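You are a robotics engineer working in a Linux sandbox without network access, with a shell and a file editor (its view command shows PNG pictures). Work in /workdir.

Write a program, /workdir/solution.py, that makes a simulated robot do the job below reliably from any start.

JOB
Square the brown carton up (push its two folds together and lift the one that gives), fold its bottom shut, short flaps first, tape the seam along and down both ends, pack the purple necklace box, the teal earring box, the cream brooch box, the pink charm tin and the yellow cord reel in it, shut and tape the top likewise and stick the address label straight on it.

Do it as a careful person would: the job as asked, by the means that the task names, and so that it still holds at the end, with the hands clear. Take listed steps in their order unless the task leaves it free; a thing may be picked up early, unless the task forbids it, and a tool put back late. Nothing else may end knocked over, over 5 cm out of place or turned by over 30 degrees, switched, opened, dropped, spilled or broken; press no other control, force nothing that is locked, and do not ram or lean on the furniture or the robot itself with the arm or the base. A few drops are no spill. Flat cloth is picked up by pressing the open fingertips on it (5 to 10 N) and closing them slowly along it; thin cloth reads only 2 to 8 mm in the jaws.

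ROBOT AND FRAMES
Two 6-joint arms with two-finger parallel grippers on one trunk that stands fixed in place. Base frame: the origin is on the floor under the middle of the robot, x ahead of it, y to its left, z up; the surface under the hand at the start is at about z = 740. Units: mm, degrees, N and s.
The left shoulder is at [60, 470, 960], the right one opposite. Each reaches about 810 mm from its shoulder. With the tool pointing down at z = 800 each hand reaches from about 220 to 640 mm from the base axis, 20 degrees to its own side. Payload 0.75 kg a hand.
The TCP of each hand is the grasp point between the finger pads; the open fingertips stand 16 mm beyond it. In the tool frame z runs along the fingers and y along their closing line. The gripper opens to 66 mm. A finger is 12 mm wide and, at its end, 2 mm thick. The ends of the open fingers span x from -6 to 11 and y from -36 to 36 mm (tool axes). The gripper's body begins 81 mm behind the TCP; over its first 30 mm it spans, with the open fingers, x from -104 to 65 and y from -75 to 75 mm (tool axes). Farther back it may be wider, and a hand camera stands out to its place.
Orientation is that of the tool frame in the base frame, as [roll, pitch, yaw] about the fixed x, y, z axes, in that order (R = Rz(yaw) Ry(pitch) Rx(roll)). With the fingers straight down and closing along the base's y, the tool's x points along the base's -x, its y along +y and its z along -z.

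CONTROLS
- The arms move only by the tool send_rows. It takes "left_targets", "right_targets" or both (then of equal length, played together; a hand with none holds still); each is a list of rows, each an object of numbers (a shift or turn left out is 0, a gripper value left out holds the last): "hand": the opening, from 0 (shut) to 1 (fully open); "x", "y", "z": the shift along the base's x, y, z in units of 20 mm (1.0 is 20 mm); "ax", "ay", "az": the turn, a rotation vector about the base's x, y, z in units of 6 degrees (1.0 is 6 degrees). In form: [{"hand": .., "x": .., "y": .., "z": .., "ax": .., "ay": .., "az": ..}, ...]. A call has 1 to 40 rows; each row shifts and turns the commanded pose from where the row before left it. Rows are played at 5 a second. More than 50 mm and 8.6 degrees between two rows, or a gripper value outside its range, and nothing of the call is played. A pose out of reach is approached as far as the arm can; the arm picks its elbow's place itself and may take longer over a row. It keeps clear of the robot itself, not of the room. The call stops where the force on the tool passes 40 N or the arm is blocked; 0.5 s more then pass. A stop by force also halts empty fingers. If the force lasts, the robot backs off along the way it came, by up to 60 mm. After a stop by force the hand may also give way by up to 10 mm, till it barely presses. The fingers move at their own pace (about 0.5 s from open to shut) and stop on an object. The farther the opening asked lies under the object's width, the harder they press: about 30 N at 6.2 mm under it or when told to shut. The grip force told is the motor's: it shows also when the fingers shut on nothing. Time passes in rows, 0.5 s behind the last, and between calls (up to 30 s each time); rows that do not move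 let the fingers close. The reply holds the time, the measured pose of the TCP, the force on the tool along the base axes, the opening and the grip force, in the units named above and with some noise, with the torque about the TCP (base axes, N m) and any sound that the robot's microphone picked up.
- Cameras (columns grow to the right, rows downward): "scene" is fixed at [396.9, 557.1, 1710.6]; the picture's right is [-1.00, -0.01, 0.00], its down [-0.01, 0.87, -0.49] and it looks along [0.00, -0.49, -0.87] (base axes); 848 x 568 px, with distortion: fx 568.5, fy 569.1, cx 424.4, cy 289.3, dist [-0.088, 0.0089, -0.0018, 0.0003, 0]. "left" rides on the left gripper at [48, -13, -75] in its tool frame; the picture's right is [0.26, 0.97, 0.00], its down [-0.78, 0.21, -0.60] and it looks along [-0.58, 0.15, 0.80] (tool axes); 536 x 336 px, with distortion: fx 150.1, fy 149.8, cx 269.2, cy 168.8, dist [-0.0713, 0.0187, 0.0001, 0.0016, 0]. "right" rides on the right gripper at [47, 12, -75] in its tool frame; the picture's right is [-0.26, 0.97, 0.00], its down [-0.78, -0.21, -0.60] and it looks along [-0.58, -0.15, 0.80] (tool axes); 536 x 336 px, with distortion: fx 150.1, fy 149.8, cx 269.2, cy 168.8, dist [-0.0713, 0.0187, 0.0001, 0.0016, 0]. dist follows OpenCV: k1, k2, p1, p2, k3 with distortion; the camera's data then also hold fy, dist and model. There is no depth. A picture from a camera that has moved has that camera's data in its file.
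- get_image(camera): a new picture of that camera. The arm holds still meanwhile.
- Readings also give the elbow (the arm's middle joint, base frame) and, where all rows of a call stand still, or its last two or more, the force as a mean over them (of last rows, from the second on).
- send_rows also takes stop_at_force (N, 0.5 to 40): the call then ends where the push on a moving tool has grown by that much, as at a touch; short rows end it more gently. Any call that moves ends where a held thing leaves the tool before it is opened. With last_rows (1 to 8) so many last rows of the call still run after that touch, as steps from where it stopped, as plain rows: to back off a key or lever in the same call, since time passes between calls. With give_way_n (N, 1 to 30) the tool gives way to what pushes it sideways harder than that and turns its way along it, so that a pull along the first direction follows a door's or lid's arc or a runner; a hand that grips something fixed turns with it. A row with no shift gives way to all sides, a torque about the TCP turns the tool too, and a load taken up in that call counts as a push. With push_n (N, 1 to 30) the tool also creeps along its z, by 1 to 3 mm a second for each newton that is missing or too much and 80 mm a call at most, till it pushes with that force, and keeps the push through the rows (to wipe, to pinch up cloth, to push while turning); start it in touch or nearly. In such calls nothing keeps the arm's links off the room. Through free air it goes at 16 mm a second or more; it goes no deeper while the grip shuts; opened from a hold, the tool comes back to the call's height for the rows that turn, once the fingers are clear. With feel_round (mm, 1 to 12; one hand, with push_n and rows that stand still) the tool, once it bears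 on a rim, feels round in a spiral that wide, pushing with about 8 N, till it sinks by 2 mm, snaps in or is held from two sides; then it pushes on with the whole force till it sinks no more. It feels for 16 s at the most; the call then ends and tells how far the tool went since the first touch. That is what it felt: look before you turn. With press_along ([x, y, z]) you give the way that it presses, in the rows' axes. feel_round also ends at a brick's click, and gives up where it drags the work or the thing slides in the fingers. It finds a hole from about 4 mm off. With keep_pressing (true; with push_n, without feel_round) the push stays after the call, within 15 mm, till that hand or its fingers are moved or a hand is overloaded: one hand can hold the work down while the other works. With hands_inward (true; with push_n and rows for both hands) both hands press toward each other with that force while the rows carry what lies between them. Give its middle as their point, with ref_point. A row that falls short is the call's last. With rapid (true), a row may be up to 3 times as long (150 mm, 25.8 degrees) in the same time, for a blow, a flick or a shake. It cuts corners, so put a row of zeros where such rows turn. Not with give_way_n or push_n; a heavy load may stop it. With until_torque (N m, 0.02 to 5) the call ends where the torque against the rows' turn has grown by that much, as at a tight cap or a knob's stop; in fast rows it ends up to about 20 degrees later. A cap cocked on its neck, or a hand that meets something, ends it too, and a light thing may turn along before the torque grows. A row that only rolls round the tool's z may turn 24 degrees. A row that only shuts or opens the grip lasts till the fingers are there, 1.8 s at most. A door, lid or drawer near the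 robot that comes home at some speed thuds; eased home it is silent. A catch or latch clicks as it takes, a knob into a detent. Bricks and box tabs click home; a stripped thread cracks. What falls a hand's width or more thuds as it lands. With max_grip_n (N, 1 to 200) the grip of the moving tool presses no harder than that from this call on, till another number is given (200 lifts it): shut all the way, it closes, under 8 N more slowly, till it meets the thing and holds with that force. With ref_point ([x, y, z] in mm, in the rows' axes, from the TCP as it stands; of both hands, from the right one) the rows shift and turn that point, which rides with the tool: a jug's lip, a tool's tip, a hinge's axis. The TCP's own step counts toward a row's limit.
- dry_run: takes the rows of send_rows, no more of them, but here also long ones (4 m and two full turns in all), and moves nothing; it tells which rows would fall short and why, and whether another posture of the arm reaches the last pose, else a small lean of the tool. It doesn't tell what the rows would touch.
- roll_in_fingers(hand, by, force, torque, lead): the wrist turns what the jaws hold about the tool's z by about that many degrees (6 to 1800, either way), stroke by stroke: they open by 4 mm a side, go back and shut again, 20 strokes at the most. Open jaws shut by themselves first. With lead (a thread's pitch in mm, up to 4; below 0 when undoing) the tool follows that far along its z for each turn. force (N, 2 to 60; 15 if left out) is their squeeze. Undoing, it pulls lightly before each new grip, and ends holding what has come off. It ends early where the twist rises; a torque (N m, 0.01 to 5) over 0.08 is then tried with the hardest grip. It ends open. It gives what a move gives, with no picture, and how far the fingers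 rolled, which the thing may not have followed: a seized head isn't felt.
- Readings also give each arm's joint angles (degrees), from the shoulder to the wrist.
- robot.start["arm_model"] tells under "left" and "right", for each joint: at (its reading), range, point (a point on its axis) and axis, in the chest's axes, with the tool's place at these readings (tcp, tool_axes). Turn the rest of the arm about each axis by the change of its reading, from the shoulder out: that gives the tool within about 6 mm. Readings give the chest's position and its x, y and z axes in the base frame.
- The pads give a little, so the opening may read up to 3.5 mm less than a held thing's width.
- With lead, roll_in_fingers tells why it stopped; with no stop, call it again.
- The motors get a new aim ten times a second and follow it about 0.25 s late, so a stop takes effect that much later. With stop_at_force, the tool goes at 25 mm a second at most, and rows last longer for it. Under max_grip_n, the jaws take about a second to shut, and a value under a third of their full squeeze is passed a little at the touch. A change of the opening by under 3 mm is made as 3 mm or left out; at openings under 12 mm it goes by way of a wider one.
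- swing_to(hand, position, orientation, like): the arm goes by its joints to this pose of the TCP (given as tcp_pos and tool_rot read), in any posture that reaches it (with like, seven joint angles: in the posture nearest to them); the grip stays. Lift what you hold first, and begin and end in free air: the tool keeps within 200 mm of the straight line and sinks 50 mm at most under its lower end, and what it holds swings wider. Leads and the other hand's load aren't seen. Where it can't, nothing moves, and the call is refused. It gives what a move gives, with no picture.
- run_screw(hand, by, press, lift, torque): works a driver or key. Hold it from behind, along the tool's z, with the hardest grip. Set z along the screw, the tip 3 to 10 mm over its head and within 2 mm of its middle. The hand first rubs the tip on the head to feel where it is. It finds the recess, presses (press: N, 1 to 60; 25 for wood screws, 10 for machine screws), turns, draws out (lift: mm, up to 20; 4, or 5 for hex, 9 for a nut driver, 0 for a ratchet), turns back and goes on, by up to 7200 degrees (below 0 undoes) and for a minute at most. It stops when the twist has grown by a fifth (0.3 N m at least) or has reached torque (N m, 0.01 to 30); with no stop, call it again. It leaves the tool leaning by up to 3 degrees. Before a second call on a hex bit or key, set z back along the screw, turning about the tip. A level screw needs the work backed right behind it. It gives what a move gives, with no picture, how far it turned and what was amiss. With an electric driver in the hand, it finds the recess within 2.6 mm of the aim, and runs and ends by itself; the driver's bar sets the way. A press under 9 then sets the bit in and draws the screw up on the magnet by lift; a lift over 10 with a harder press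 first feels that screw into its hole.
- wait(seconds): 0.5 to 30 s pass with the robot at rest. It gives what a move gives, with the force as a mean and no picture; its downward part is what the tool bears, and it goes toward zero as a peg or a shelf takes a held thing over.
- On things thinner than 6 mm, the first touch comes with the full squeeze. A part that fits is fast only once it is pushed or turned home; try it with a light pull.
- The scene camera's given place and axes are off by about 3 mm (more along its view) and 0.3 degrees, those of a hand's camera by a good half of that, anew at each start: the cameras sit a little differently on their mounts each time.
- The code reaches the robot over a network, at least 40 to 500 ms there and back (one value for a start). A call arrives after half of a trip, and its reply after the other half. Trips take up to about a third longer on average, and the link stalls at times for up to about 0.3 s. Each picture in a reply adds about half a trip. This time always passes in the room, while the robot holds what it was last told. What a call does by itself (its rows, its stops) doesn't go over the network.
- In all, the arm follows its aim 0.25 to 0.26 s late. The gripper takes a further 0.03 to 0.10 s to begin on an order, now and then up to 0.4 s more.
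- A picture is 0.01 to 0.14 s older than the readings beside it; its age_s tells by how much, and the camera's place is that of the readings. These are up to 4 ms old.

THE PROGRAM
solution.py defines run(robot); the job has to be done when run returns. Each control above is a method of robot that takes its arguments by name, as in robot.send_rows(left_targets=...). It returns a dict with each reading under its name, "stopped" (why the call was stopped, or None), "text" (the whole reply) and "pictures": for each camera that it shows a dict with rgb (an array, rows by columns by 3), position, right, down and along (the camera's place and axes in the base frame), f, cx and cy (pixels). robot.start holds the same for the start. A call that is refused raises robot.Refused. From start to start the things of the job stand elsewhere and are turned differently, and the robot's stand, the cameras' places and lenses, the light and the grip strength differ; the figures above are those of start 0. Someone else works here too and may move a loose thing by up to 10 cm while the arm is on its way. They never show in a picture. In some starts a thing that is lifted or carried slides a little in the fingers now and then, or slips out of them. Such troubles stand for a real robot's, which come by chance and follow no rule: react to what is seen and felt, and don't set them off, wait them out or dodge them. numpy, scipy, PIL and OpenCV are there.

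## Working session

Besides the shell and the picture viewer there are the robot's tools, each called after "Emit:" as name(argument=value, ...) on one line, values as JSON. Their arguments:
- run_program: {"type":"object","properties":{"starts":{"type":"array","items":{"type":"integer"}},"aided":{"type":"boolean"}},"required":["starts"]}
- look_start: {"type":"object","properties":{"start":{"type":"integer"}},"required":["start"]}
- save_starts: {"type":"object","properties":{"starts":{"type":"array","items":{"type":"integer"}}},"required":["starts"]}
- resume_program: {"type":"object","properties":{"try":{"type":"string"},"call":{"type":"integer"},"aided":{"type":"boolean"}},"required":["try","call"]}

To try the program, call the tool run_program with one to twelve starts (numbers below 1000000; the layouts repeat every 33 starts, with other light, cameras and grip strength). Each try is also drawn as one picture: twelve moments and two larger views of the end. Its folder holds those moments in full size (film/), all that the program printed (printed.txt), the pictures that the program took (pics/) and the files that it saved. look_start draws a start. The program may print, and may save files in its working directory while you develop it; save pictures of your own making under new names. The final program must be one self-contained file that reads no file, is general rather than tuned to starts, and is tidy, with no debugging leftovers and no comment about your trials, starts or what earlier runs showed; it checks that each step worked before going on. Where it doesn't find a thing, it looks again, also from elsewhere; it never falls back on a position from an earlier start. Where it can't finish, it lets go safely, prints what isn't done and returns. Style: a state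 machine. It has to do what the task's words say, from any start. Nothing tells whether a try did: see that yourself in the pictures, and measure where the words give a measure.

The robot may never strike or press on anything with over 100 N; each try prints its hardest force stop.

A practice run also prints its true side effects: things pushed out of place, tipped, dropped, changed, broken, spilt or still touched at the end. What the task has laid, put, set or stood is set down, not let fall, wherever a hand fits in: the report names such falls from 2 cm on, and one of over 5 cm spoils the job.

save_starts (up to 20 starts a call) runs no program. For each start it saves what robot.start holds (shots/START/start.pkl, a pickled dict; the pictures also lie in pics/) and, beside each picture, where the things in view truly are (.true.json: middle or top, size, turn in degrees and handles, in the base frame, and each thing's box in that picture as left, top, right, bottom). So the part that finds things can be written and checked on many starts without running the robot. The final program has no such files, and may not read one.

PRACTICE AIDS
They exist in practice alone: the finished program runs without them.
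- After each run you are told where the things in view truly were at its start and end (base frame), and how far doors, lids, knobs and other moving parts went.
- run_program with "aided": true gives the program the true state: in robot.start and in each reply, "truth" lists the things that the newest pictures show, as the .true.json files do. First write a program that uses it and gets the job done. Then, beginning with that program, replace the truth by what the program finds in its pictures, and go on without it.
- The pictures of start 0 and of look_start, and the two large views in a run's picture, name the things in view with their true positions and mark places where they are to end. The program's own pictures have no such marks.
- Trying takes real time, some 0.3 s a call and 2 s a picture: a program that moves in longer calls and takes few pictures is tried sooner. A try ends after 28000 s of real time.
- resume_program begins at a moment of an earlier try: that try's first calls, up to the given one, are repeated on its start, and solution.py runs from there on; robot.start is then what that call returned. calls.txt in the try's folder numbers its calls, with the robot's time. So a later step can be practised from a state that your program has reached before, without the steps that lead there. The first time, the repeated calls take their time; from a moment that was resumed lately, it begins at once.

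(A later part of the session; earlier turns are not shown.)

Emit:
run_program(starts=[99,100,101,102,104,105,106,107,108,109,110,111])

```text
start 99: the program ran to its end; ended at 1665 s after 750 calls; force stops 0; side effects: none; picture: runs/120_start99/film.png
truly, at the start (base frame, mm): brown carton middle [484.0, 89.0, 742.0], turned -87.0 degrees; purple necklace box middle [355.0, 327.0, 765.0], turned 92.0 degrees; brown carton inside top [440.0, 87.0, 818.0], turned -87.0 degrees; teal earring box middle [459.0, 288.0, 767.0], turned 92.0 degrees; cream brooch box middle [451.0, 381.0, 766.0], turned 92.0 degrees; pink charm tin middle [558.0, 296.0, 768.0], turned 95.0 degrees; yellow cord reel middle [551.0, 390.0, 769.0], turned 95.0 degrees; address label middle [405.0, -452.0, 815.0], turned -93.0 degrees; brown carton back bottom flap middle [402.0, -65.0, 751.0], turned to 0.0 degrees (shut 90.0, open 0.0); grey project board middle [460.0, 336.0, 745.0], turned 95.0 degrees; brown carton back wall middle [491.0, -61.0, 751.0], turned to 178.0 degrees (shut 90.0, open 0.0); brown carton front bottom flap middle [396.0, 85.0, 742.0], turned to 0.0 degrees (shut 90.0, open 0.0); brown carton left bottom flap middle [398.0, 120.0, 748.0], turned to 0.0 degrees (shut 90.0, open 0.0); brown carton left wall middle [483.0, 124.0, 748.0], turned to 2.0 degrees (shut 90.0, open 0.0); brown carton back top flap middle [580.0, -57.0, 751.0], turned to 0.0 degrees (shut 90.0, open 0.0); red tape gun middle [450.0, -293.0, 769.0], turned -3.0 degrees
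truly, at the end (base frame, mm): brown carton middle [316.0, -121.0, 792.0], turned 146.0 degrees; address label middle [376.0, -32.0, 845.0], turned 56.0 degrees; brown carton front top flap middle [337.0, -89.0, 843.0], turned to 90.3 degrees (shut 90.0, open 0.0); brown carton left top flap middle [417.0, -97.0, 836.0], turned to 94.8 degrees (shut 90.0, open 0.0); brown carton back top flap middle [375.0, -21.0, 843.0], turned to 90.4 degrees (shut 90.0, open 0.0); brown carton right top flap middle [296.0, -13.0, 836.0], turned to 95.4 degrees (shut 90.0, open 0.0); brown carton left wall middle [449.0, -117.0, 792.0], turned to 87.5 degrees (shut 90.0, open 0.0); red tape gun middle [458.0, -299.0, 769.0], turned -4.0 degrees; brown carton right wall middle [263.0, 7.0, 792.0], turned to 87.5 degrees (shut 90.0, open 0.0); grey project board middle [460.0, 336.0, 745.0], turned 95.0 degrees; brown carton back wall middle [396.0, 11.0, 792.0], turned to 92.5 degrees (shut 90.0, open 0.0); label feeder middle [431.0, -453.0, 777.0], turned -93.0 degrees
truly, parts that move: brown carton back bottom flap turns from 90 (shut) to 0 (open) degrees: 0 at the start, -0.5 to 90.5 on the way, 90.3 at the end; brown carton back wall turns from 90 (shut) to 0 (open) degrees: 178 at the start, 45 to 178 on the way, 92.5 at the end; brown carton front bottom flap turns from 90 (shut) to 0 (open) degrees: 0 at the start, -0.9 to 90.4 on the way, 90 at the end; brown carton left bottom flap turns from 90 (shut) to 0 (open) degrees: 0 at the start, -1.2 to 159.6 on the way, 89.7 at the end; brown carton left wall turns from 90 (shut) to 0 (open) degrees: 2 at the start, 2 to 135 on the way, 87.5 at the end; brown carton back top flap turns from 90 (shut) to 0 (open) degrees: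 0 at the start, -116.4 to 90.5 on the way, 90.4 at the end; brown carton left top flap turns from 90 (shut) to 0 (open) degrees: 0 at the start, 0 to 158.6 on the way, 94.8 at the end; brown carton front top flap turns from 90 (shut) to 0 (open) degrees: 0 at the start, -116.5 to 90.4 on the way, 90.3 at the end
The carton is packed, taped and labelled.

start 100: the program ran to its end; ended at 1959 s after 810 calls; force stops 0; side effects: none; picture: runs/120_start100/film.png
truly, at the start (base frame, mm): brown carton middle [412.0, 28.0, 742.0], turned -78.0 degrees; purple necklace box middle [630.0, 437.0, 765.0], turned -27.0 degrees; brown carton inside top [368.0, 19.0, 818.0], turned -78.0 degrees; teal earring box middle [545.0, 366.0, 767.0], turned -27.0 degrees; cream brooch box middle [631.0, 327.0, 766.0], turned -27.0 degrees; pink charm tin middle [504.0, 275.0, 768.0], turned -24.0 degrees; yellow cord reel middle [590.0, 236.0, 769.0], turned -24.0 degrees; address label middle [353.0, -466.0, 815.0], turned -112.0 degrees; brown carton front bottom flap middle [325.0, 10.0, 742.0], turned to 0.0 degrees (shut 90.0, open 0.0); brown carton left bottom flap middle [321.0, 45.0, 748.0], turned to 0.0 degrees (shut 90.0, open 0.0); brown carton back bottom flap middle [355.0, -137.0, 751.0], turned to 0.0 degrees (shut 90.0, open 0.0); brown carton left wall middle [405.0, 63.0, 748.0], turned to 2.0 degrees (shut 90.0, open 0.0); brown carton back wall middle [442.0, -119.0, 751.0], turned to 178.0 degrees (shut 90.0, open 0.0); brown carton front top flap middle [499.0, 46.0, 742.0], turned to 0.0 degrees (shut 90.0, open 0.0); brown carton left top flap middle [488.0, 80.0, 748.0], turned to 0.0 degrees (shut 90.0, open 0.0);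 brown carton back top flap middle [529.0, -101.0, 751.0], turned to 0.0 degrees (shut 90.0, open 0.0)
truly, at the end (base frame, mm): brown carton middle [390.0, 13.0, 792.0], turned -33.0 degrees; address label middle [371.0, -30.0, 845.0], turned 56.0 degrees; brown carton back top flap middle [333.0, -87.0, 843.0], turned to 90.2 degrees (shut 90.0, open 0.0); brown carton right top flap middle [412.0, -94.0, 836.0], turned to 94.9 degrees (shut 90.0, open 0.0); brown carton back wall middle [312.0, -119.0, 792.0], turned to 92.5 degrees (shut 90.0, open 0.0); brown carton front top flap middle [370.0, -19.0, 843.0], turned to 90.4 degrees (shut 90.0, open 0.0); brown carton left top flap middle [290.0, -12.0, 837.0], turned to 93.6 degrees (shut 90.0, open 0.0); brown carton left wall middle [257.0, 8.0, 792.0], turned to 87.5 degrees (shut 90.0, open 0.0); red tape gun middle [497.0, -309.0, 769.0], turned -3.0 degrees; label feeder middle [377.0, -475.0, 777.0], turned -112.0 degrees
truly, parts that move: brown carton front bottom flap turns from 90 (shut) to 0 (open) degrees: 0 at the start, -1.5 to 90.5 on the way, 90.2 at the end; brown carton left bottom flap turns from 90 (shut) to 0 (open) degrees: 0 at the start, -0.1 to 160.7 on the way, 89.9 at the end; brown carton back bottom flap turns from 90 (shut) to 0 (open) degrees: 0 at the start, -1.1 to 90.5 on the way, 90 at the end; brown carton left wall turns from 90 (shut) to 0 (open) degrees: 2 at the start, 2 to 135 on the way, 87.5 at the end; brown carton back wall turns from 90 (shut) to 0 (open) degrees: 178 at the start, 90.3 to 178 on the way, 92.5 at the end; brown carton front top flap turns from 90 (shut) to 0 (open) degrees: 0 at the start, -118.3 to 90.5 on the way, 90.4 at the end; brown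 carton left top flap turns from 90 (shut) to 0 (open) degrees: 0 at the start, 0 to 157 on the way, 93.6 at the end; brown carton back top flap turns from 90 (shut) to 0 (open) degrees: 0 at the start, -117.2 to 90.4 on the way, 90.2 at the end
The carton is packed, taped and labelled.

start 101: the program ran to its end; ended at 1609 s after 736 calls; force stops 0; side effects: none; picture: runs/120_start101/film.png
truly, at the start (base frame, mm): brown carton middle [468.0, 55.0, 742.0], turned -91.0 degrees; purple necklace box middle [375.0, 451.0, 765.0], turned 1.0 degrees; brown carton inside top [423.0, 56.0, 818.0], turned -91.0 degrees; teal earring box middle [335.0, 348.0, 767.0], turned 1.0 degrees; cream brooch box middle [429.0, 355.0, 766.0], turned 1.0 degrees; pink charm tin middle [342.0, 248.0, 768.0], turned 4.0 degrees; yellow cord reel middle [436.0, 255.0, 769.0], turned 4.0 degrees; address label middle [331.0, -503.0, 815.0], turned -92.0 degrees; grey project board middle [383.0, 347.0, 745.0], turned 4.0 degrees; brown carton back bottom flap middle [375.0, -92.0, 751.0], turned to 0.0 degrees (shut 90.0, open 0.0); brown carton left bottom flap middle [384.0, 93.0, 748.0], turned to 0.0 degrees (shut 90.0, open 0.0); brown carton front bottom flap middle [379.0, 58.0, 742.0], turned to 0.0 degrees (shut 90.0, open 0.0); brown carton left wall middle [469.0, 90.0, 748.0], turned to 2.0 degrees (shut 90.0, open 0.0); brown carton back wall middle [464.0, -95.0, 751.0], turned to 178.0 degrees (shut 90.0, open 0.0); brown carton left top flap middle [554.0, 88.0, 748.0], turned to 0.0 degrees (shut 90.0, open 0.0); brown carton front top flap middle [557.0, 53.0, 742.0], turned to 0.0 degrees (shut 90.0, open 0.0)
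truly, at the end (base frame, mm): brown carton middle [321.0, -125.0, 792.0], turned 146.0 degrees; address label middle [382.0, -40.0, 845.0], turned 56.0 degrees; brown carton front top flap middle [343.0, -94.0, 843.0], turned to 90.2 degrees (shut 90.0, open 0.0); brown carton left top flap middle [422.0, -103.0, 836.0], turned to 94.7 degrees (shut 90.0, open 0.0); brown carton back top flap middle [381.0, -26.0, 843.0], turned to 90.4 degrees (shut 90.0, open 0.0); brown carton right top flap middle [302.0, -17.0, 836.0], turned to 95.3 degrees (shut 90.0, open 0.0); brown carton left wall middle [454.0, -123.0, 792.0], turned to 87.5 degrees (shut 90.0, open 0.0); grey project board middle [383.0, 347.0, 745.0], turned 4.0 degrees; red tape gun middle [460.0, -315.0, 769.0], turned 5.0 degrees; brown carton right wall middle [270.0, 3.0, 792.0], turned to 87.5 degrees (shut 90.0, open 0.0); brown carton back wall middle [403.0, 5.0, 792.0], turned to 92.5 degrees (shut 90.0, open 0.0); label feeder middle [357.0, -504.0, 777.0], turned -92.0 degrees; brown carton back bottom flap middle [381.0, -26.0, 742.0], turned to 90.0 degrees (shut 90.0, open 0.0)
truly, parts that move: brown carton back bottom flap turns from 90 (shut) to 0 (open) degrees: 0 at the start, -1.6 to 90.5 on the way, 90 at the end; brown carton left bottom flap turns from 90 (shut) to 0 (open) degrees: 0 at the start, -1.1 to 160 on the way, 89.7 at the end; brown carton front bottom flap turns from 90 (shut) to 0 (open) degrees: 0 at the start, -1.5 to 90.5 on the way, 90 at the end; brown carton left wall turns from 90 (shut) to 0 (open) degrees: 2 at the start, 2 to 135 on the way, 87.5 at the end; brown carton back wall turns from 90 (shut) to 0 (open) degrees: 178 at the start, 45 to 178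 on the way, 92.5 at the end; brown carton left top flap turns from 90 (shut) to 0 (open) degrees: 0 at the start, -0.1 to 158.5 on the way, 94.7 at the end; brown carton front top flap turns from 90 (shut) to 0 (open) degrees: 0 at the start, -114.2 to 90.4 on the way, 90.2 at the end; brown carton back top flap turns from 90 (shut) to 0 (open) degrees: 0 at the start, -116.6 to 90.5 on the way, 90.4 at the end
The carton is packed, taped and labelled.

start 102: the program ran to its end; ended at 1720 s after 772 calls; force stops 0; side effects: none; picture: runs/120_start102/film.png
truly, at the start (base frame, mm): brown carton middle [419.0, 63.0, 742.0], turned -73.0 degrees; purple necklace box middle [416.0, 331.0, 765.0], turned 111.0 degrees; brown carton inside top [377.0, 51.0, 818.0], turned -73.0 degrees; teal earring box middle [527.0, 328.0, 767.0], turned 111.0 degrees; cream brooch box middle [489.0, 414.0, 766.0], turned 111.0 degrees; pink charm tin middle [619.0, 368.0, 768.0], turned 114.0 degrees; yellow cord reel middle [581.0, 454.0, 769.0], turned 114.0 degrees; address label middle [368.0, -423.0, 815.0], turned -120.0 degrees; brown carton back bottom flap middle [377.0, -106.0, 751.0], turned to 0.0 degrees (shut 90.0, open 0.0); brown carton front bottom flap middle [334.0, 38.0, 742.0], turned to 0.0 degrees (shut 90.0, open 0.0); brown carton left bottom flap middle [328.0, 73.0, 748.0], turned to 0.0 degrees (shut 90.0, open 0.0); brown carton back wall middle [463.0, -80.0, 751.0], turned to 178.0 degrees (shut 90.0, open 0.0); grey project board middle [512.0, 374.0, 745.0], turned 114.0 degrees; brown carton left wall middle [409.0, 97.0, 748.0], turned to 2.0 degrees (shut 90.0, open 0.0); brown carton back top flap middle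 [548.0, -55.0, 751.0], turned to 0.0 degrees (shut 90.0, open 0.0); brown carton front top flap middle [505.0, 89.0, 742.0], turned to 0.0 degrees (shut 90.0, open 0.0)
truly, at the end (base frame, mm): brown carton middle [315.0, -119.0, 792.0], turned 146.0 degrees; address label middle [376.0, -32.0, 845.0], turned 56.0 degrees; brown carton front top flap middle [336.0, -87.0, 843.0], turned to 90.2 degrees (shut 90.0, open 0.0); brown carton left top flap middle [415.0, -96.0, 836.0], turned to 94.4 degrees (shut 90.0, open 0.0); brown carton back top flap middle [374.0, -20.0, 843.0], turned to 90.4 degrees (shut 90.0, open 0.0); brown carton right top flap middle [295.0, -11.0, 836.0], turned to 95.0 degrees (shut 90.0, open 0.0); label feeder middle [390.0, -436.0, 777.0], turned -120.0 degrees; red tape gun middle [479.0, -268.0, 769.0], turned -12.0 degrees; brown carton right wall middle [263.0, 10.0, 792.0], turned to 87.5 degrees (shut 90.0, open 0.0); brown carton back wall middle [396.0, 12.0, 792.0], turned to 92.5 degrees (shut 90.0, open 0.0); grey project board middle [512.0, 374.0, 745.0], turned 114.0 degrees
truly, parts that move: brown carton back bottom flap turns from 90 (shut) to 0 (open) degrees: 0 at the start, -1.9 to 90.5 on the way, 90.2 at the end; brown carton front bottom flap turns from 90 (shut) to 0 (open) degrees: 0 at the start, -3.2 to 90.4 on the way, 90 at the end; brown carton left bottom flap turns from 90 (shut) to 0 (open) degrees: 0 at the start, -1.4 to 159.4 on the way, 89.7 at the end; brown carton back wall turns from 90 (shut) to 0 (open) degrees: 178 at the start, 45 to 178 on the way, 92.5 at the end; brown carton left wall turns from 90 (shut) to 0 (open) degrees: 2 at the start, 2 to 135 on the way, 87.5 at the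 end; brown carton back top flap turns from 90 (shut) to 0 (open) degrees: 0 at the start, -117.7 to 90.5 on the way, 90.4 at the end; brown carton front top flap turns from 90 (shut) to 0 (open) degrees: 0 at the start, -115.7 to 90.4 on the way, 90.2 at the end; brown carton left top flap turns from 90 (shut) to 0 (open) degrees: 0 at the start, 0 to 157.9 on the way, 94.4 at the end
The carton is packed, taped and labelled.

start 104: the program ran to its end; ended at 973 s after 510 calls; force stops 0; side effects: none; picture: runs/120_start104/film.png
truly, at the start (base frame, mm): brown carton middle [493.0, 101.0, 742.0], turned -93.0 degrees; purple necklace box middle [685.0, 334.0, 765.0], turned -109.0 degrees; brown carton inside top [448.0, 103.0, 818.0], turned -93.0 degrees; teal earring box middle [602.0, 408.0, 767.0], turned -110.0 degrees; cream brooch box middle [576.0, 318.0, 766.0], turned -109.0 degrees; pink charm tin middle [507.0, 437.0, 768.0], turned -107.0 degrees; yellow cord reel middle [480.0, 347.0, 769.0], turned -107.0 degrees; address label middle [342.0, -513.0, 815.0], turned -65.0 degrees; brown carton back bottom flap middle [396.0, -44.0, 751.0], turned to 0.0 degrees (shut 90.0, open 0.0); grey project board middle [584.0, 364.0, 745.0], turned -107.0 degrees; brown carton left bottom flap middle [410.0, 140.0, 748.0], turned to 0.0 degrees (shut 90.0, open 0.0); brown carton front bottom flap middle [404.0, 105.0, 742.0], turned to 0.0 degrees (shut 90.0, open 0.0); brown carton back wall middle [485.0, -49.0, 751.0], turned to 178.0 degrees (shut 90.0, open 0.0); brown carton left wall middle [495.0, 136.0, 748.0], turned to 2.0 degrees (shut 90.0, open 0.0); brown carton left top flap middle [579.0, 131.0, 748.0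], turned to 0.0 degrees (shut 90.0, open 0.0); brown carton back top flap middle [574.0, -54.0, 751.0], turned to 0.0 degrees (shut 90.0, open 0.0)
truly, at the end (base frame, mm): brown carton middle [312.0, -133.0, 866.0], turned -34.0 degrees; purple necklace box middle [685.0, 334.0, 765.0], turned -109.0 degrees; brown carton inside top [355.0, -69.0, 911.0], turned -34.0 degrees; teal earring box middle [602.0, 408.0, 767.0], turned -110.0 degrees; cream brooch box middle [576.0, 318.0, 766.0], turned -109.0 degrees; pink charm tin middle [507.0, 437.0, 768.0], turned -107.0 degrees; yellow cord reel middle [480.0, 347.0, 769.0], turned -107.0 degrees; address label middle [342.0, -513.0, 815.0], turned -65.0 degrees; brown carton front bottom flap middle [333.0, -101.0, 917.0], turned to 90.3 degrees (shut 90.0, open 0.0); brown carton right bottom flap middle [420.0, -110.0, 910.0], turned to 94.5 degrees (shut 90.0, open 0.0); brown carton back bottom flap middle [381.0, -40.0, 917.0], turned to 90.4 degrees (shut 90.0, open 0.0); brown carton left bottom flap middle [295.0, -31.0, 909.0], turned to 95.7 degrees (shut 90.0, open 0.0); brown carton right wall middle [450.0, -133.0, 866.0], turned to 87.4 degrees (shut 90.0, open 0.0); brown carton left wall middle [264.0, -9.0, 866.0], turned to 87.4 degrees (shut 90.0, open 0.0); brown carton back wall middle [403.0, -9.0, 866.0], turned to 92.6 degrees (shut 90.0, open 0.0); brown carton front top flap middle [313.0, -132.0, 778.0], turned to 2.0 degrees (shut 90.0, open 0.0)
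truly, parts that move: brown carton back bottom flap turns from 90 (shut) to 0 (open) degrees: 0 at the start, -1.6 to 90.5 on the way, 90.4 at the end; brown carton left bottom flap turns from 90 (shut) to 0 (open) degrees: 0 at the start, -0.7 to 160.4 on the way, 95.7 at the end; brown carton front bottom flap turns from 90 (shut) to 0 (open) degrees: 0 at the start, -3.3 to 90.4 on the way, 90.3 at the end; brown carton back wall turns from 90 (shut) to 0 (open) degrees: 178 at the start, 45 to 178 on the way, 92.6 at the end; brown carton left wall turns from 90 (shut) to 0 (open) degrees: 2 at the start, 2 to 135 on the way, 87.4 at the end; brown carton left top flap turns from 90 (shut) to 0 (open) degrees: 0 at the start, 0 to 0 on the way, -0 at the end; brown carton back top flap turns from 90 (shut) to 0 (open) degrees: 0 at the start, 0 to 2.8 on the way, 0.3 at the end; brown carton front top flap turns from 90 (shut) to 0 (open) degrees: 0 at the start, 0 to 6 on the way, 2 at the end
tape_near_end: the tape does not stick to the near wall
return_gun: what the hand carried has slipped out
fetch_gun: the gun is not to be found
fetch_gun: the gun is not to be found
fetch_gun: the gun is not to be found
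fetch_gun: the gun is not to be found
fetch_gun: the gun is not to be found
Not done: taping the bottom, packing the necklace box, packing the earring box, packing the brooch box, packing the charm tin, packing the cord reel, taping the top, sticking the label on.

start 105: the program ran to its end; ended at 1526 s after 731 calls; force stops 0; side effects: none; picture: runs/120_start105/film.png
truly, at the start (base frame, mm): purple necklace box middle [540.0, 352.0, 765.0], turned -87.0 degrees; brown carton inside top [420.0, 71.0, 818.0], turned -125.0 degrees; teal earring box middle [436.0, 389.0, 767.0], turned -87.0 degrees; cream brooch box middle [446.0, 296.0, 766.0], turned -87.0 degrees; pink charm tin middle [337.0, 379.0, 768.0], turned -84.0 degrees; yellow cord reel middle [346.0, 285.0, 769.0], turned -84.0 degrees; address label middle [314.0, -462.0, 815.0], turned -95.0 degrees; brown carton back wall middle [370.0, -77.0, 751.0], turned to 178.0 degrees (shut 90.0, open 0.0); brown carton back bottom flap middle [298.0, -26.0, 751.0], turned to 0.0 degrees (shut 90.0, open 0.0); brown carton back top flap middle [443.0, -128.0, 751.0], turned to 0.0 degrees (shut 90.0, open 0.0); grey project board middle [436.0, 341.0, 745.0], turned -84.0 degrees; brown carton front bottom flap middle [384.0, 97.0, 742.0], turned to 0.0 degrees (shut 90.0, open 0.0); brown carton left wall middle [477.0, 74.0, 748.0], turned to 2.0 degrees (shut 90.0, open 0.0); brown carton left bottom flap middle [407.0, 123.0, 748.0], turned to 0.0 degrees (shut 90.0, open 0.0); brown carton front top flap middle [529.0, -6.0, 742.0], turned to 0.0 degrees (shut 90.0, open 0.0); brown carton left top flap middle [546.0, 25.0, 748.0], turned to 0.0 degrees (shut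 90.0, open 0.0)
truly, at the end (base frame, mm): brown carton middle [317.0, -122.0, 792.0], turned 147.0 degrees; address label middle [377.0, -33.0, 845.0], turned 57.0 degrees; brown carton front top flap middle [338.0, -90.0, 843.0], turned to 90.1 degrees (shut 90.0, open 0.0); brown carton left top flap middle [418.0, -98.0, 836.0], turned to 94.3 degrees (shut 90.0, open 0.0); brown carton back top flap middle [375.0, -22.0, 843.0], turned to 90.4 degrees (shut 90.0, open 0.0); brown carton right top flap middle [296.0, -14.0, 835.0], turned to 95.5 degrees (shut 90.0, open 0.0); red tape gun middle [465.0, -289.0, 769.0], turned -1.0 degrees; grey project board middle [436.0, 341.0, 745.0], turned -84.0 degrees; label feeder middle [340.0, -464.0, 777.0], turned -95.0 degrees; brown carton right wall middle [263.0, 6.0, 792.0], turned to 87.5 degrees (shut 90.0, open 0.0); brown carton back wall middle [396.0, 10.0, 792.0], turned to 92.5 degrees (shut 90.0, open 0.0)
truly, parts that move: brown carton back wall turns from 90 (shut) to 0 (open) degrees: 178 at the start, 45 to 178 on the way, 92.5 at the end; brown carton back bottom flap turns from 90 (shut) to 0 (open) degrees: 0 at the start, -1.5 to 90.5 on the way, 90.2 at the end; brown carton back top flap turns from 90 (shut) to 0 (open) degrees: 0 at the start, -118.2 to 90.5 on the way, 90.4 at the end; brown carton front bottom flap turns from 90 (shut) to 0 (open) degrees: 0 at the start, -1.4 to 90.4 on the way, 90 at the end; brown carton left wall turns from 90 (shut) to 0 (open) degrees: 2 at the start, 2 to 135 on the way, 87.5 at the end; brown carton left bottom flap turns from 90 (shut) to 0 (open) degrees: 0 at the start, -0.9 to 160 on the way, 89.7 at the end; brown carton front top flap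 turns from 90 (shut) to 0 (open) degrees: 0 at the start, -114.9 to 90.4 on the way, 90.1 at the end; brown carton left top flap turns from 90 (shut) to 0 (open) degrees: 0 at the start, 0 to 157.9 on the way, 94.3 at the end
The carton is packed, taped and labelled.

start 106: the program ran to its end; ended at 1587 s after 829 calls; force stops 0; side effects: none; picture: runs/120_start106/film.png
truly, at the start (base frame, mm): purple necklace box middle [607.0, 268.0, 765.0], turned -132.0 degrees; brown carton inside top [412.0, 8.0, 818.0], turned -82.0 degrees; teal earring box middle [559.0, 368.0, 767.0], turned -132.0 degrees; cream brooch box middle [500.0, 295.0, 766.0], turned -132.0 degrees; pink charm tin middle [481.0, 431.0, 768.0], turned -129.0 degrees; yellow cord reel middle [422.0, 358.0, 769.0], turned -129.0 degrees; address label middle [376.0, -467.0, 815.0], turned -104.0 degrees; brown carton front bottom flap middle [368.0, 2.0, 742.0], turned to 0.0 degrees (shut 90.0, open 0.0); brown carton left bottom flap middle [368.0, 38.0, 748.0], turned to 0.0 degrees (shut 90.0, open 0.0); brown carton back bottom flap middle [389.0, -146.0, 751.0], turned to 0.0 degrees (shut 90.0, open 0.0); brown carton left wall middle [452.0, 49.0, 748.0], turned to 2.0 degrees (shut 90.0, open 0.0); brown carton back wall middle [477.0, -134.0, 751.0], turned to 178.0 degrees (shut 90.0, open 0.0); grey project board middle [525.0, 334.0, 745.0], turned -129.0 degrees; brown carton left top flap middle [536.0, 61.0, 748.0], turned to 0.0 degrees (shut 90.0, open 0.0); brown carton front top flap middle [544.0, 26.0, 742.0], turned to 0.0 degrees (shut 90.0, open 0.0); brown carton back top flap middle [565.0, -122.0, 751.0], turned to 0.0 degrees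 (shut 90.0, open 0.0)
truly, at the end (base frame, mm): brown carton middle [405.0, 16.0, 792.0], turned -34.0 degrees; address label middle [388.0, -27.0, 845.0], turned 56.0 degrees; brown carton back top flap middle [346.0, -83.0, 843.0], turned to 90.2 degrees (shut 90.0, open 0.0); brown carton right top flap middle [425.0, -92.0, 836.0], turned to 94.6 degrees (shut 90.0, open 0.0); brown carton back wall middle [325.0, -115.0, 792.0], turned to 92.5 degrees (shut 90.0, open 0.0); brown carton front top flap middle [384.0, -16.0, 843.0], turned to 90.4 degrees (shut 90.0, open 0.0); brown carton left top flap middle [305.0, -7.0, 835.0], turned to 95.5 degrees (shut 90.0, open 0.0); brown carton right wall middle [458.0, -112.0, 792.0], turned to 87.5 degrees (shut 90.0, open 0.0); red tape gun middle [435.0, -323.0, 769.0], turned -9.0 degrees; brown carton left wall middle [272.0, 13.0, 792.0], turned to 87.5 degrees (shut 90.0, open 0.0); label feeder middle [401.0, -473.0, 777.0], turned -104.0 degrees; grey project board middle [525.0, 334.0, 745.0], turned -129.0 degrees
truly, parts that move: brown carton front bottom flap turns from 90 (shut) to 0 (open) degrees: 0 at the start, 0 to 90.5 on the way, 90.1 at the end; brown carton left bottom flap turns from 90 (shut) to 0 (open) degrees: 0 at the start, 0 to 160.3 on the way, 89.8 at the end; brown carton back bottom flap turns from 90 (shut) to 0 (open) degrees: 0 at the start, 0 to 90.5 on the way, 90 at the end; brown carton left wall turns from 90 (shut) to 0 (open) degrees: 2 at the start, 2 to 135 on the way, 87.5 at the end; brown carton back wall turns from 90 (shut) to 0 (open) degrees: 178 at the start, 90.1 to 178 on the way, 92.5 at the end; brown carton left top flap turns from 90 (shut) to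 0 (open) degrees: 0 at the start, 0 to 160.2 on the way, 95.5 at the end; brown carton front top flap turns from 90 (shut) to 0 (open) degrees: 0 at the start, -113.8 to 90.5 on the way, 90.4 at the end; brown carton back top flap turns from 90 (shut) to 0 (open) degrees: 0 at the start, -113.3 to 90.4 on the way, 90.2 at the end
take_goods: stopped in row 6 (left hand): the held thing left the tool; the commanded pose is now the measured one
stow_goods: the cord reel has slipped out
The carton is packed, taped and labelled.

start 107: the program ran to its end; ended at 1536 s after 719 calls; force stops 0; side effects: none; picture: runs/120_start107/film.png
truly, at the start (base frame, mm): brown carton middle [439.0, 102.0, 742.0], turned -79.0 degrees; purple necklace box middle [390.0, 424.0, 765.0], turned 67.0 degrees; brown carton inside top [396.0, 93.0, 818.0], turned -79.0 degrees; teal earring box middle [468.0, 345.0, 767.0], turned 67.0 degrees; cream brooch box middle [500.0, 433.0, 766.0], turned 67.0 degrees; pink charm tin middle [562.0, 311.0, 768.0], turned 70.0 degrees; yellow cord reel middle [594.0, 400.0, 769.0], turned 70.0 degrees; address label middle [447.0, -462.0, 815.0], turned -76.0 degrees; brown carton back bottom flap middle [380.0, -62.0, 751.0], turned to 0.0 degrees (shut 90.0, open 0.0); brown carton front bottom flap middle [352.0, 85.0, 742.0], turned to 0.0 degrees (shut 90.0, open 0.0); brown carton back wall middle [467.0, -46.0, 751.0], turned to 178.0 degrees (shut 90.0, open 0.0); brown carton left bottom flap middle [350.0, 121.0, 748.0], turned to 0.0 degrees (shut 90.0, open 0.0); brown carton left wall middle [433.0, 136.0, 748.0], turned to 2.0 degrees (shut 90.0, open 0.0); brown carton back top flap middle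 [554.0, -29.0, 751.0], turned to 0.0 degrees (shut 90.0, open 0.0); brown carton front top flap middle [527.0, 118.0, 742.0], turned to 0.0 degrees (shut 90.0, open 0.0); brown carton left top flap middle [516.0, 152.0, 748.0], turned to 0.0 degrees (shut 90.0, open 0.0)
truly, at the end (base frame, mm): brown carton middle [312.0, -116.0, 792.0], turned 146.0 degrees; address label middle [375.0, -30.0, 845.0], turned 55.0 degrees; brown carton front top flap middle [334.0, -85.0, 843.0], turned to 90.2 degrees (shut 90.0, open 0.0); brown carton left top flap middle [413.0, -94.0, 836.0], turned to 94.9 degrees (shut 90.0, open 0.0); brown carton back top flap middle [372.0, -18.0, 843.0], turned to 90.4 degrees (shut 90.0, open 0.0); brown carton right top flap middle [293.0, -8.0, 835.0], turned to 95.7 degrees (shut 90.0, open 0.0); brown carton left wall middle [445.0, -114.0, 792.0], turned to 87.5 degrees (shut 90.0, open 0.0); brown carton right wall middle [261.0, 12.0, 792.0], turned to 87.5 degrees (shut 90.0, open 0.0); red tape gun middle [486.0, -297.0, 769.0], turned -2.0 degrees; brown carton back wall middle [394.0, 14.0, 792.0], turned to 92.5 degrees (shut 90.0, open 0.0); label feeder middle [472.0, -456.0, 777.0], turned -76.0 degrees; grey project board middle [489.0, 388.0, 745.0], turned 70.0 degrees
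truly, parts that move: brown carton back bottom flap turns from 90 (shut) to 0 (open) degrees: 0 at the start, -0.1 to 90.5 on the way, 90.3 at the end; brown carton front bottom flap turns from 90 (shut) to 0 (open) degrees: 0 at the start, -0.1 to 90.4 on the way, 90 at the end; brown carton back wall turns from 90 (shut) to 0 (open) degrees: 178 at the start, 45 to 178 on the way, 92.5 at the end; brown carton left bottom flap turns from 90 (shut) to 0 (open) degrees: 0 at the start, -0.3 to 158.1 on the way, 89.7 at the end; brown carton left wall turns from 90 (shut) to 0 (open) degrees: 2 at the start, 2 to 135 on the way, 87.5 at the end; brown carton back top flap turns from 90 (shut) to 0 (open) degrees: 0 at the start, -113.8 to 90.5 on the way, 90.4 at the end; brown carton front top flap turns from 90 (shut) to 0 (open) degrees: 0 at the start, -115.1 to 90.4 on the way, 90.2 at the end; brown carton left top flap turns from 90 (shut) to 0 (open) degrees: 0 at the start, -0.1 to 158.8 on the way, 94.9 at the end
The carton is packed, taped and labelled.

start 108: the program ran to its end; ended at 1694 s after 759 calls; force stops 0; side effects: none; picture: runs/120_start108/film.png
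truly, at the start (base frame, mm): brown carton middle [417.0, 32.0, 742.0], turned -69.0 degrees; purple necklace box middle [665.0, 303.0, 765.0], turned -122.0 degrees; brown carton inside top [375.0, 17.0, 818.0], turned -69.0 degrees; teal earring box middle [600.0, 393.0, 767.0], turned -122.0 degrees; cream brooch box middle [555.0, 311.0, 766.0], turned -122.0 degrees; pink charm tin middle [512.0, 441.0, 768.0], turned -119.0 degrees; yellow cord reel middle [467.0, 359.0, 769.0], turned -119.0 degrees; address label middle [427.0, -488.0, 815.0], turned -55.0 degrees; brown carton front bottom flap middle [334.0, 1.0, 742.0], turned to 0.0 degrees (shut 90.0, open 0.0); brown carton left bottom flap middle [325.0, 35.0, 748.0], turned to 0.0 degrees (shut 90.0, open 0.0); brown carton back bottom flap middle [387.0, -139.0, 751.0], turned to 0.0 degrees (shut 90.0, open 0.0); brown carton left wall middle [405.0, 65.0, 748.0], turned to 2.0 degrees (shut 90.0, open 0.0); brown carton back wall middle [470.0, -108.0, 751.0], turned to 178.0 degrees (shut 90.0, open 0.0); brown carton left top flap middle [484.0, 95.0, 748.0], turned to 0.0 degrees (shut 90.0, open 0.0); brown carton front top flap middle [500.0, 64.0, 742.0], turned to 0.0 degrees (shut 90.0, open 0.0); brown carton back top flap middle [553.0, -77.0, 751.0], turned to 0.0 degrees (shut 90.0, open 0.0)
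truly, at the end (base frame, mm): brown carton middle [323.0, -119.0, 792.0], turned 147.0 degrees; address label middle [383.0, -32.0, 845.0], turned 56.0 degrees; brown carton front top flap middle [344.0, -87.0, 843.0], turned to 90.3 degrees (shut 90.0, open 0.0); brown carton left top flap middle [423.0, -95.0, 836.0], turned to 94.7 degrees (shut 90.0, open 0.0); brown carton back top flap middle [381.0, -19.0, 843.0], turned to 90.4 degrees (shut 90.0, open 0.0); brown carton right top flap middle [301.0, -11.0, 836.0], turned to 95.4 degrees (shut 90.0, open 0.0); red tape gun middle [484.0, -291.0, 769.0], turned 6.0 degrees; brown carton right wall middle [269.0, 8.0, 792.0], turned to 87.5 degrees (shut 90.0, open 0.0); brown carton back wall middle [402.0, 13.0, 792.0], turned to 92.5 degrees (shut 90.0, open 0.0); label feeder middle [449.0, -474.0, 777.0], turned -55.0 degrees
truly, parts that move: brown carton front bottom flap turns from 90 (shut) to 0 (open) degrees: 0 at the start, -0.3 to 90.5 on the way, 90 at the end; brown carton left bottom flap turns from 90 (shut) to 0 (open) degrees: 0 at the start, -0.2 to 160.4 on the way, 89.7 at the end; brown carton back bottom flap turns from 90 (shut) to 0 (open) degrees: 0 at the start, -1.3 to 90.5 on the way, 90.2 at the end; brown carton left wall turns from 90 (shut) to 0 (open) degrees: 2 at the start, 2 to 135 on the way, 87.5 at the end; brown carton back wall turns from 90 (shut) to 0 (open) degrees: 178 at the start, 45 to 178 on the way, 92.5 at the end; brown carton left top flap turns from 90 (shut) to 0 (open) degrees: 0 at the start, 0 to 158.5 on the way, 94.7 at the end; brown carton front top flap turns from 90 (shut) to 0 (open) degrees: 0 at the start, -115.5 to 90.4 on the way, 90.3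 at the end; brown carton back top flap turns from 90 (shut) to 0 (open) degrees: 0 at the start, -116.5 to 90.5 on the way, 90.4 at the end
The carton is packed, taped and labelled.

start 109: the program ran to its end; ended at 1524 s after 749 calls; force stops 0; side effects: none; picture: runs/120_start109/film.png
truly, at the start (base frame, mm): brown carton middle [380.0, 63.0, 742.0], turned -89.0 degrees; purple necklace box middle [567.0, 317.0, 765.0], turned -113.0 degrees; brown carton inside top [335.0, 63.0, 818.0], turned -89.0 degrees; teal earring box middle [489.0, 396.0, 767.0], turned -113.0 degrees; cream brooch box middle [457.0, 307.0, 766.0], turned -113.0 degrees; pink charm tin middle [395.0, 429.0, 768.0], turned -110.0 degrees; yellow cord reel middle [363.0, 341.0, 769.0], turned -110.0 degrees; address label middle [354.0, -460.0, 815.0], turned -90.0 degrees; brown carton back wall middle [381.0, -86.0, 751.0], turned to 178.0 degrees (shut 90.0, open 0.0); brown carton back bottom flap middle [292.0, -87.0, 751.0], turned to 0.0 degrees (shut 90.0, open 0.0); brown carton back top flap middle [470.0, -86.0, 751.0], turned to 0.0 degrees (shut 90.0, open 0.0); brown carton front bottom flap middle [291.0, 63.0, 742.0], turned to 0.0 degrees (shut 90.0, open 0.0); brown carton left wall middle [380.0, 99.0, 748.0], turned to 2.0 degrees (shut 90.0, open 0.0); brown carton left bottom flap middle [295.0, 98.0, 748.0], turned to 0.0 degrees (shut 90.0, open 0.0); grey project board middle [468.0, 352.0, 745.0], turned -110.0 degrees; brown carton front top flap middle [469.0, 64.0, 742.0], turned to 0.0 degrees (shut 90.0, open 0.0)
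truly, at the end (base frame, mm): brown carton middle [315.0, -121.0, 792.0], turned 147.0 degrees; address label middle [377.0, -32.0, 845.0], turned 56.0 degrees; brown carton front top flap middle [336.0, -89.0, 843.0], turned to 90.0 degrees (shut 90.0, open 0.0); brown carton left top flap middle [416.0, -97.0, 836.0], turned to 94.5 degrees (shut 90.0, open 0.0); brown carton back top flap middle [374.0, -21.0, 843.0], turned to 90.4 degrees (shut 90.0, open 0.0); brown carton right top flap middle [294.0, -13.0, 837.0], turned to 93.0 degrees (shut 90.0, open 0.0); brown carton left wall middle [448.0, -116.0, 792.0], turned to 87.5 degrees (shut 90.0, open 0.0); red tape gun middle [474.0, -301.0, 769.0], turned 0.0 degrees; brown carton right wall middle [262.0, 7.0, 792.0], turned to 87.5 degrees (shut 90.0, open 0.0); brown carton back wall middle [395.0, 11.0, 792.0], turned to 92.5 degrees (shut 90.0, open 0.0); label feeder middle [380.0, -460.0, 777.0], turned -90.0 degrees; grey project board middle [468.0, 352.0, 745.0], turned -110.0 degrees
truly, parts that move: brown carton back wall turns from 90 (shut) to 0 (open) degrees: 178 at the start, 45 to 178 on the way, 92.5 at the end; brown carton back bottom flap turns from 90 (shut) to 0 (open) degrees: 0 at the start, -1.5 to 90.5 on the way, 90.2 at the end; brown carton back top flap turns from 90 (shut) to 0 (open) degrees: 0 at the start, -116.5 to 90.4 on the way, 90.4 at the end; brown carton front bottom flap turns from 90 (shut) to 0 (open) degrees: 0 at the start, -1.5 to 90.4 on the way, 90 at the end; brown carton left wall turns from 90 (shut) to 0 (open) degrees: 2 at the start, 2 to 135 on the way, 87.5 at the end; brown carton left bottom flap turns from 90 (shut) to 0 (open) degrees: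 0 at the start, -0.6 to 159.6 on the way, 89.7 at the end; brown carton front top flap turns from 90 (shut) to 0 (open) degrees: 0 at the start, -116.5 to 90.2 on the way, 90 at the end; brown carton left top flap turns from 90 (shut) to 0 (open) degrees: 0 at the start, 0 to 158.3 on the way, 94.5 at the end
take_goods: the charm tin has been moved
The carton is packed, taped and labelled.

start 110: the program ran to its end; ended at 1916 s after 960 calls; force stops 0; side effects: none; picture: runs/120_start110/film.png
truly, at the start (base frame, mm): purple necklace box middle [616.0, 483.0, 765.0], turned -15.0 degrees; brown carton inside top [377.0, 52.0, 818.0], turned -86.0 degrees; teal earring box middle [549.0, 395.0, 767.0], turned -15.0 degrees; cream brooch box middle [640.0, 375.0, 766.0], turned -15.0 degrees; pink charm tin middle [528.0, 297.0, 768.0], turned -12.0 degrees; yellow cord reel middle [620.0, 277.0, 769.0], turned -12.0 degrees; address label middle [454.0, -429.0, 815.0], turned -89.0 degrees; brown carton back bottom flap middle [342.0, -101.0, 751.0], turned to 0.1 degrees (shut 90.0, open 0.0); brown carton right bottom flap middle [348.0, -135.0, 744.0], turned to -0.1 degrees (shut 90.0, open 0.0); brown carton front bottom flap middle [332.0, 49.0, 742.0], turned to 0.1 degrees (shut 90.0, open 0.0); brown carton back wall middle [431.0, -95.0, 751.0], turned to 178.0 degrees (shut 90.0, open 0.0); brown carton left bottom flap middle [334.0, 84.0, 748.0], turned to 0.1 degrees (shut 90.0, open 0.0); brown carton right wall middle [433.0, -130.0, 744.0], turned to 2.0 degrees (shut 90.0, open 0.0); brown carton left wall middle [419.0, 90.0, 748.0], turned to 2.0 degrees (shut 90.0, open 0.0); brown carton back top flap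 middle [520.0, -89.0, 751.0], turned to 0.1 degrees (shut 90.0, open 0.0); brown carton left top flap middle [503.0, 96.0, 748.0], turned to 0.1 degrees (shut 90.0, open 0.0)
truly, at the end (base frame, mm): brown carton middle [397.0, 10.0, 792.0], turned -34.0 degrees; address label middle [377.0, -35.0, 845.0], turned 56.0 degrees; brown carton back top flap middle [337.0, -89.0, 843.0], turned to 90.2 degrees (shut 90.0, open 0.0); brown carton right top flap middle [417.0, -98.0, 838.0], turned to 91.7 degrees (shut 90.0, open 0.0); brown carton back wall middle [316.0, -121.0, 792.0], turned to 92.5 degrees (shut 90.0, open 0.0); brown carton front top flap middle [375.0, -22.0, 843.0], turned to 90.4 degrees (shut 90.0, open 0.0); brown carton left top flap middle [296.0, -13.0, 837.0], turned to 93.8 degrees (shut 90.0, open 0.0); brown carton left wall middle [264.0, 7.0, 792.0], turned to 87.5 degrees (shut 90.0, open 0.0); label feeder middle [480.0, -428.0, 777.0], turned -89.0 degrees; red tape gun middle [560.0, -282.0, 769.0], turned -8.0 degrees
truly, parts that move: brown carton back bottom flap turns from 90 (shut) to 0 (open) degrees: 0.1 at the start, 0.1 to 90.5 on the way, 90 at the end; brown carton right bottom flap turns from 90 (shut) to 0 (open) degrees: -0.1 at the start, -0.1 to 161.2 on the way, 89.7 at the end; brown carton front bottom flap turns from 90 (shut) to 0 (open) degrees: 0.1 at the start, 0.1 to 90.4 on the way, 90.2 at the end; brown carton back wall turns from 90 (shut) to 0 (open) degrees: 178 at the start, 90.1 to 178 on the way, 92.5 at the end; brown carton left bottom flap turns from 90 (shut) to 0 (open) degrees: 0.1 at the start, 0.1 to 156.2 on the way, 89.7 at the end; brown carton right wall turns from 90 (shut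) to 0 (open) degrees: 2 at the start, 2 to 135 on the way, 87.5 at the end; brown carton left wall turns from 90 (shut) to 0 (open) degrees: 2 at the start, 2 to 135 on the way, 87.5 at the end; brown carton back top flap turns from 90 (shut) to 0 (open) degrees: 0.1 at the start, -114.3 to 90.4 on the way, 90.2 at the end
tape_near_end: the tape does not stick to the near wall
tape_seam: the tape does not stick along the seam
The carton is packed, taped and labelled.

start 111: the program ran to its end; ended at 1524 s after 785 calls; force stops 0; side effects: none; picture: runs/120_start111/film.png
truly, at the start (base frame, mm): brown carton middle [436.0, 58.0, 742.0], turned -71.0 degrees; purple necklace box middle [556.0, 484.0, 765.0], turned -21.0 degrees; brown carton inside top [394.0, 43.0, 818.0], turned -71.0 degrees; teal earring box middle [479.0, 404.0, 767.0], turned -22.0 degrees; cream brooch box middle [568.0, 374.0, 766.0], turned -21.0 degrees; pink charm tin middle [447.0, 310.0, 768.0], turned -19.0 degrees; yellow cord reel middle [536.0, 280.0, 769.0], turned -19.0 degrees; address label middle [379.0, -427.0, 815.0], turned -111.0 degrees; brown carton left bottom flap middle [344.0, 63.0, 748.0], turned to 0.0 degrees (shut 90.0, open 0.0); brown carton front bottom flap middle [352.0, 28.0, 742.0], turned to 0.0 degrees (shut 90.0, open 0.0); brown carton back bottom flap middle [401.0, -113.0, 751.0], turned to 0.0 degrees (shut 90.0, open 0.0); brown carton left wall middle [424.0, 91.0, 748.0], turned to 2.0 degrees (shut 90.0, open 0.0); grey project board middle [523.0, 384.0, 745.0], turned -19.0 degrees; brown carton back wall middle [485.0, -84.0, 751.0], turned to 178.0 degrees (shut 90.0, open 0.0); brown carton left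 top flap middle [504.0, 119.0, 748.0], turned to 0.0 degrees (shut 90.0, open 0.0); brown carton front top flap middle [520.0, 87.0, 742.0], turned to 0.0 degrees (shut 90.0, open 0.0)
truly, at the end (base frame, mm): brown carton middle [397.0, 13.0, 792.0], turned -33.0 degrees; address label middle [379.0, -31.0, 845.0], turned 56.0 degrees; brown carton back top flap middle [339.0, -87.0, 843.0], turned to 90.2 degrees (shut 90.0, open 0.0); brown carton right top flap middle [418.0, -95.0, 836.0], turned to 94.5 degrees (shut 90.0, open 0.0); brown carton back wall middle [318.0, -119.0, 792.0], turned to 92.5 degrees (shut 90.0, open 0.0); brown carton front top flap middle [376.0, -19.0, 843.0], turned to 90.4 degrees (shut 90.0, open 0.0); brown carton left top flap middle [297.0, -11.0, 837.0], turned to 93.9 degrees (shut 90.0, open 0.0); label feeder middle [404.0, -436.0, 777.0], turned -111.0 degrees; red tape gun middle [489.0, -269.0, 769.0], turned -12.0 degrees; brown carton left wall middle [264.0, 8.0, 792.0], turned to 87.5 degrees (shut 90.0, open 0.0); grey project board middle [523.0, 384.0, 745.0], turned -19.0 degrees
truly, parts that move: brown carton left bottom flap turns from 90 (shut) to 0 (open) degrees: 0 at the start, 0 to 161 on the way, 89.8 at the end; brown carton front bottom flap turns from 90 (shut) to 0 (open) degrees: 0 at the start, -1.8 to 90.5 on the way, 90.2 at the end; brown carton back bottom flap turns from 90 (shut) to 0 (open) degrees: 0 at the start, 0 to 90.5 on the way, 90 at the end; brown carton left wall turns from 90 (shut) to 0 (open) degrees: 2 at the start, 2 to 135 on the way, 87.5 at the end; brown carton back wall turns from 90 (shut) to 0 (open) degrees: 178 at the start, 86.3 to 178 on the way, 92.5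 at the end; brown carton left top flap turns from 90 (shut) to 0 (open) degrees: 0 at the start, 0 to 157.7 on the way, 93.9 at the end; brown carton front top flap turns from 90 (shut) to 0 (open) degrees: 0 at the start, -116.8 to 90.4 on the way, 90.4 at the end; brown carton back top flap turns from 90 (shut) to 0 (open) degrees: 0 at the start, -115.7 to 90.4 on the way, 90.2 at the end
The carton is packed, taped and labelled.
```

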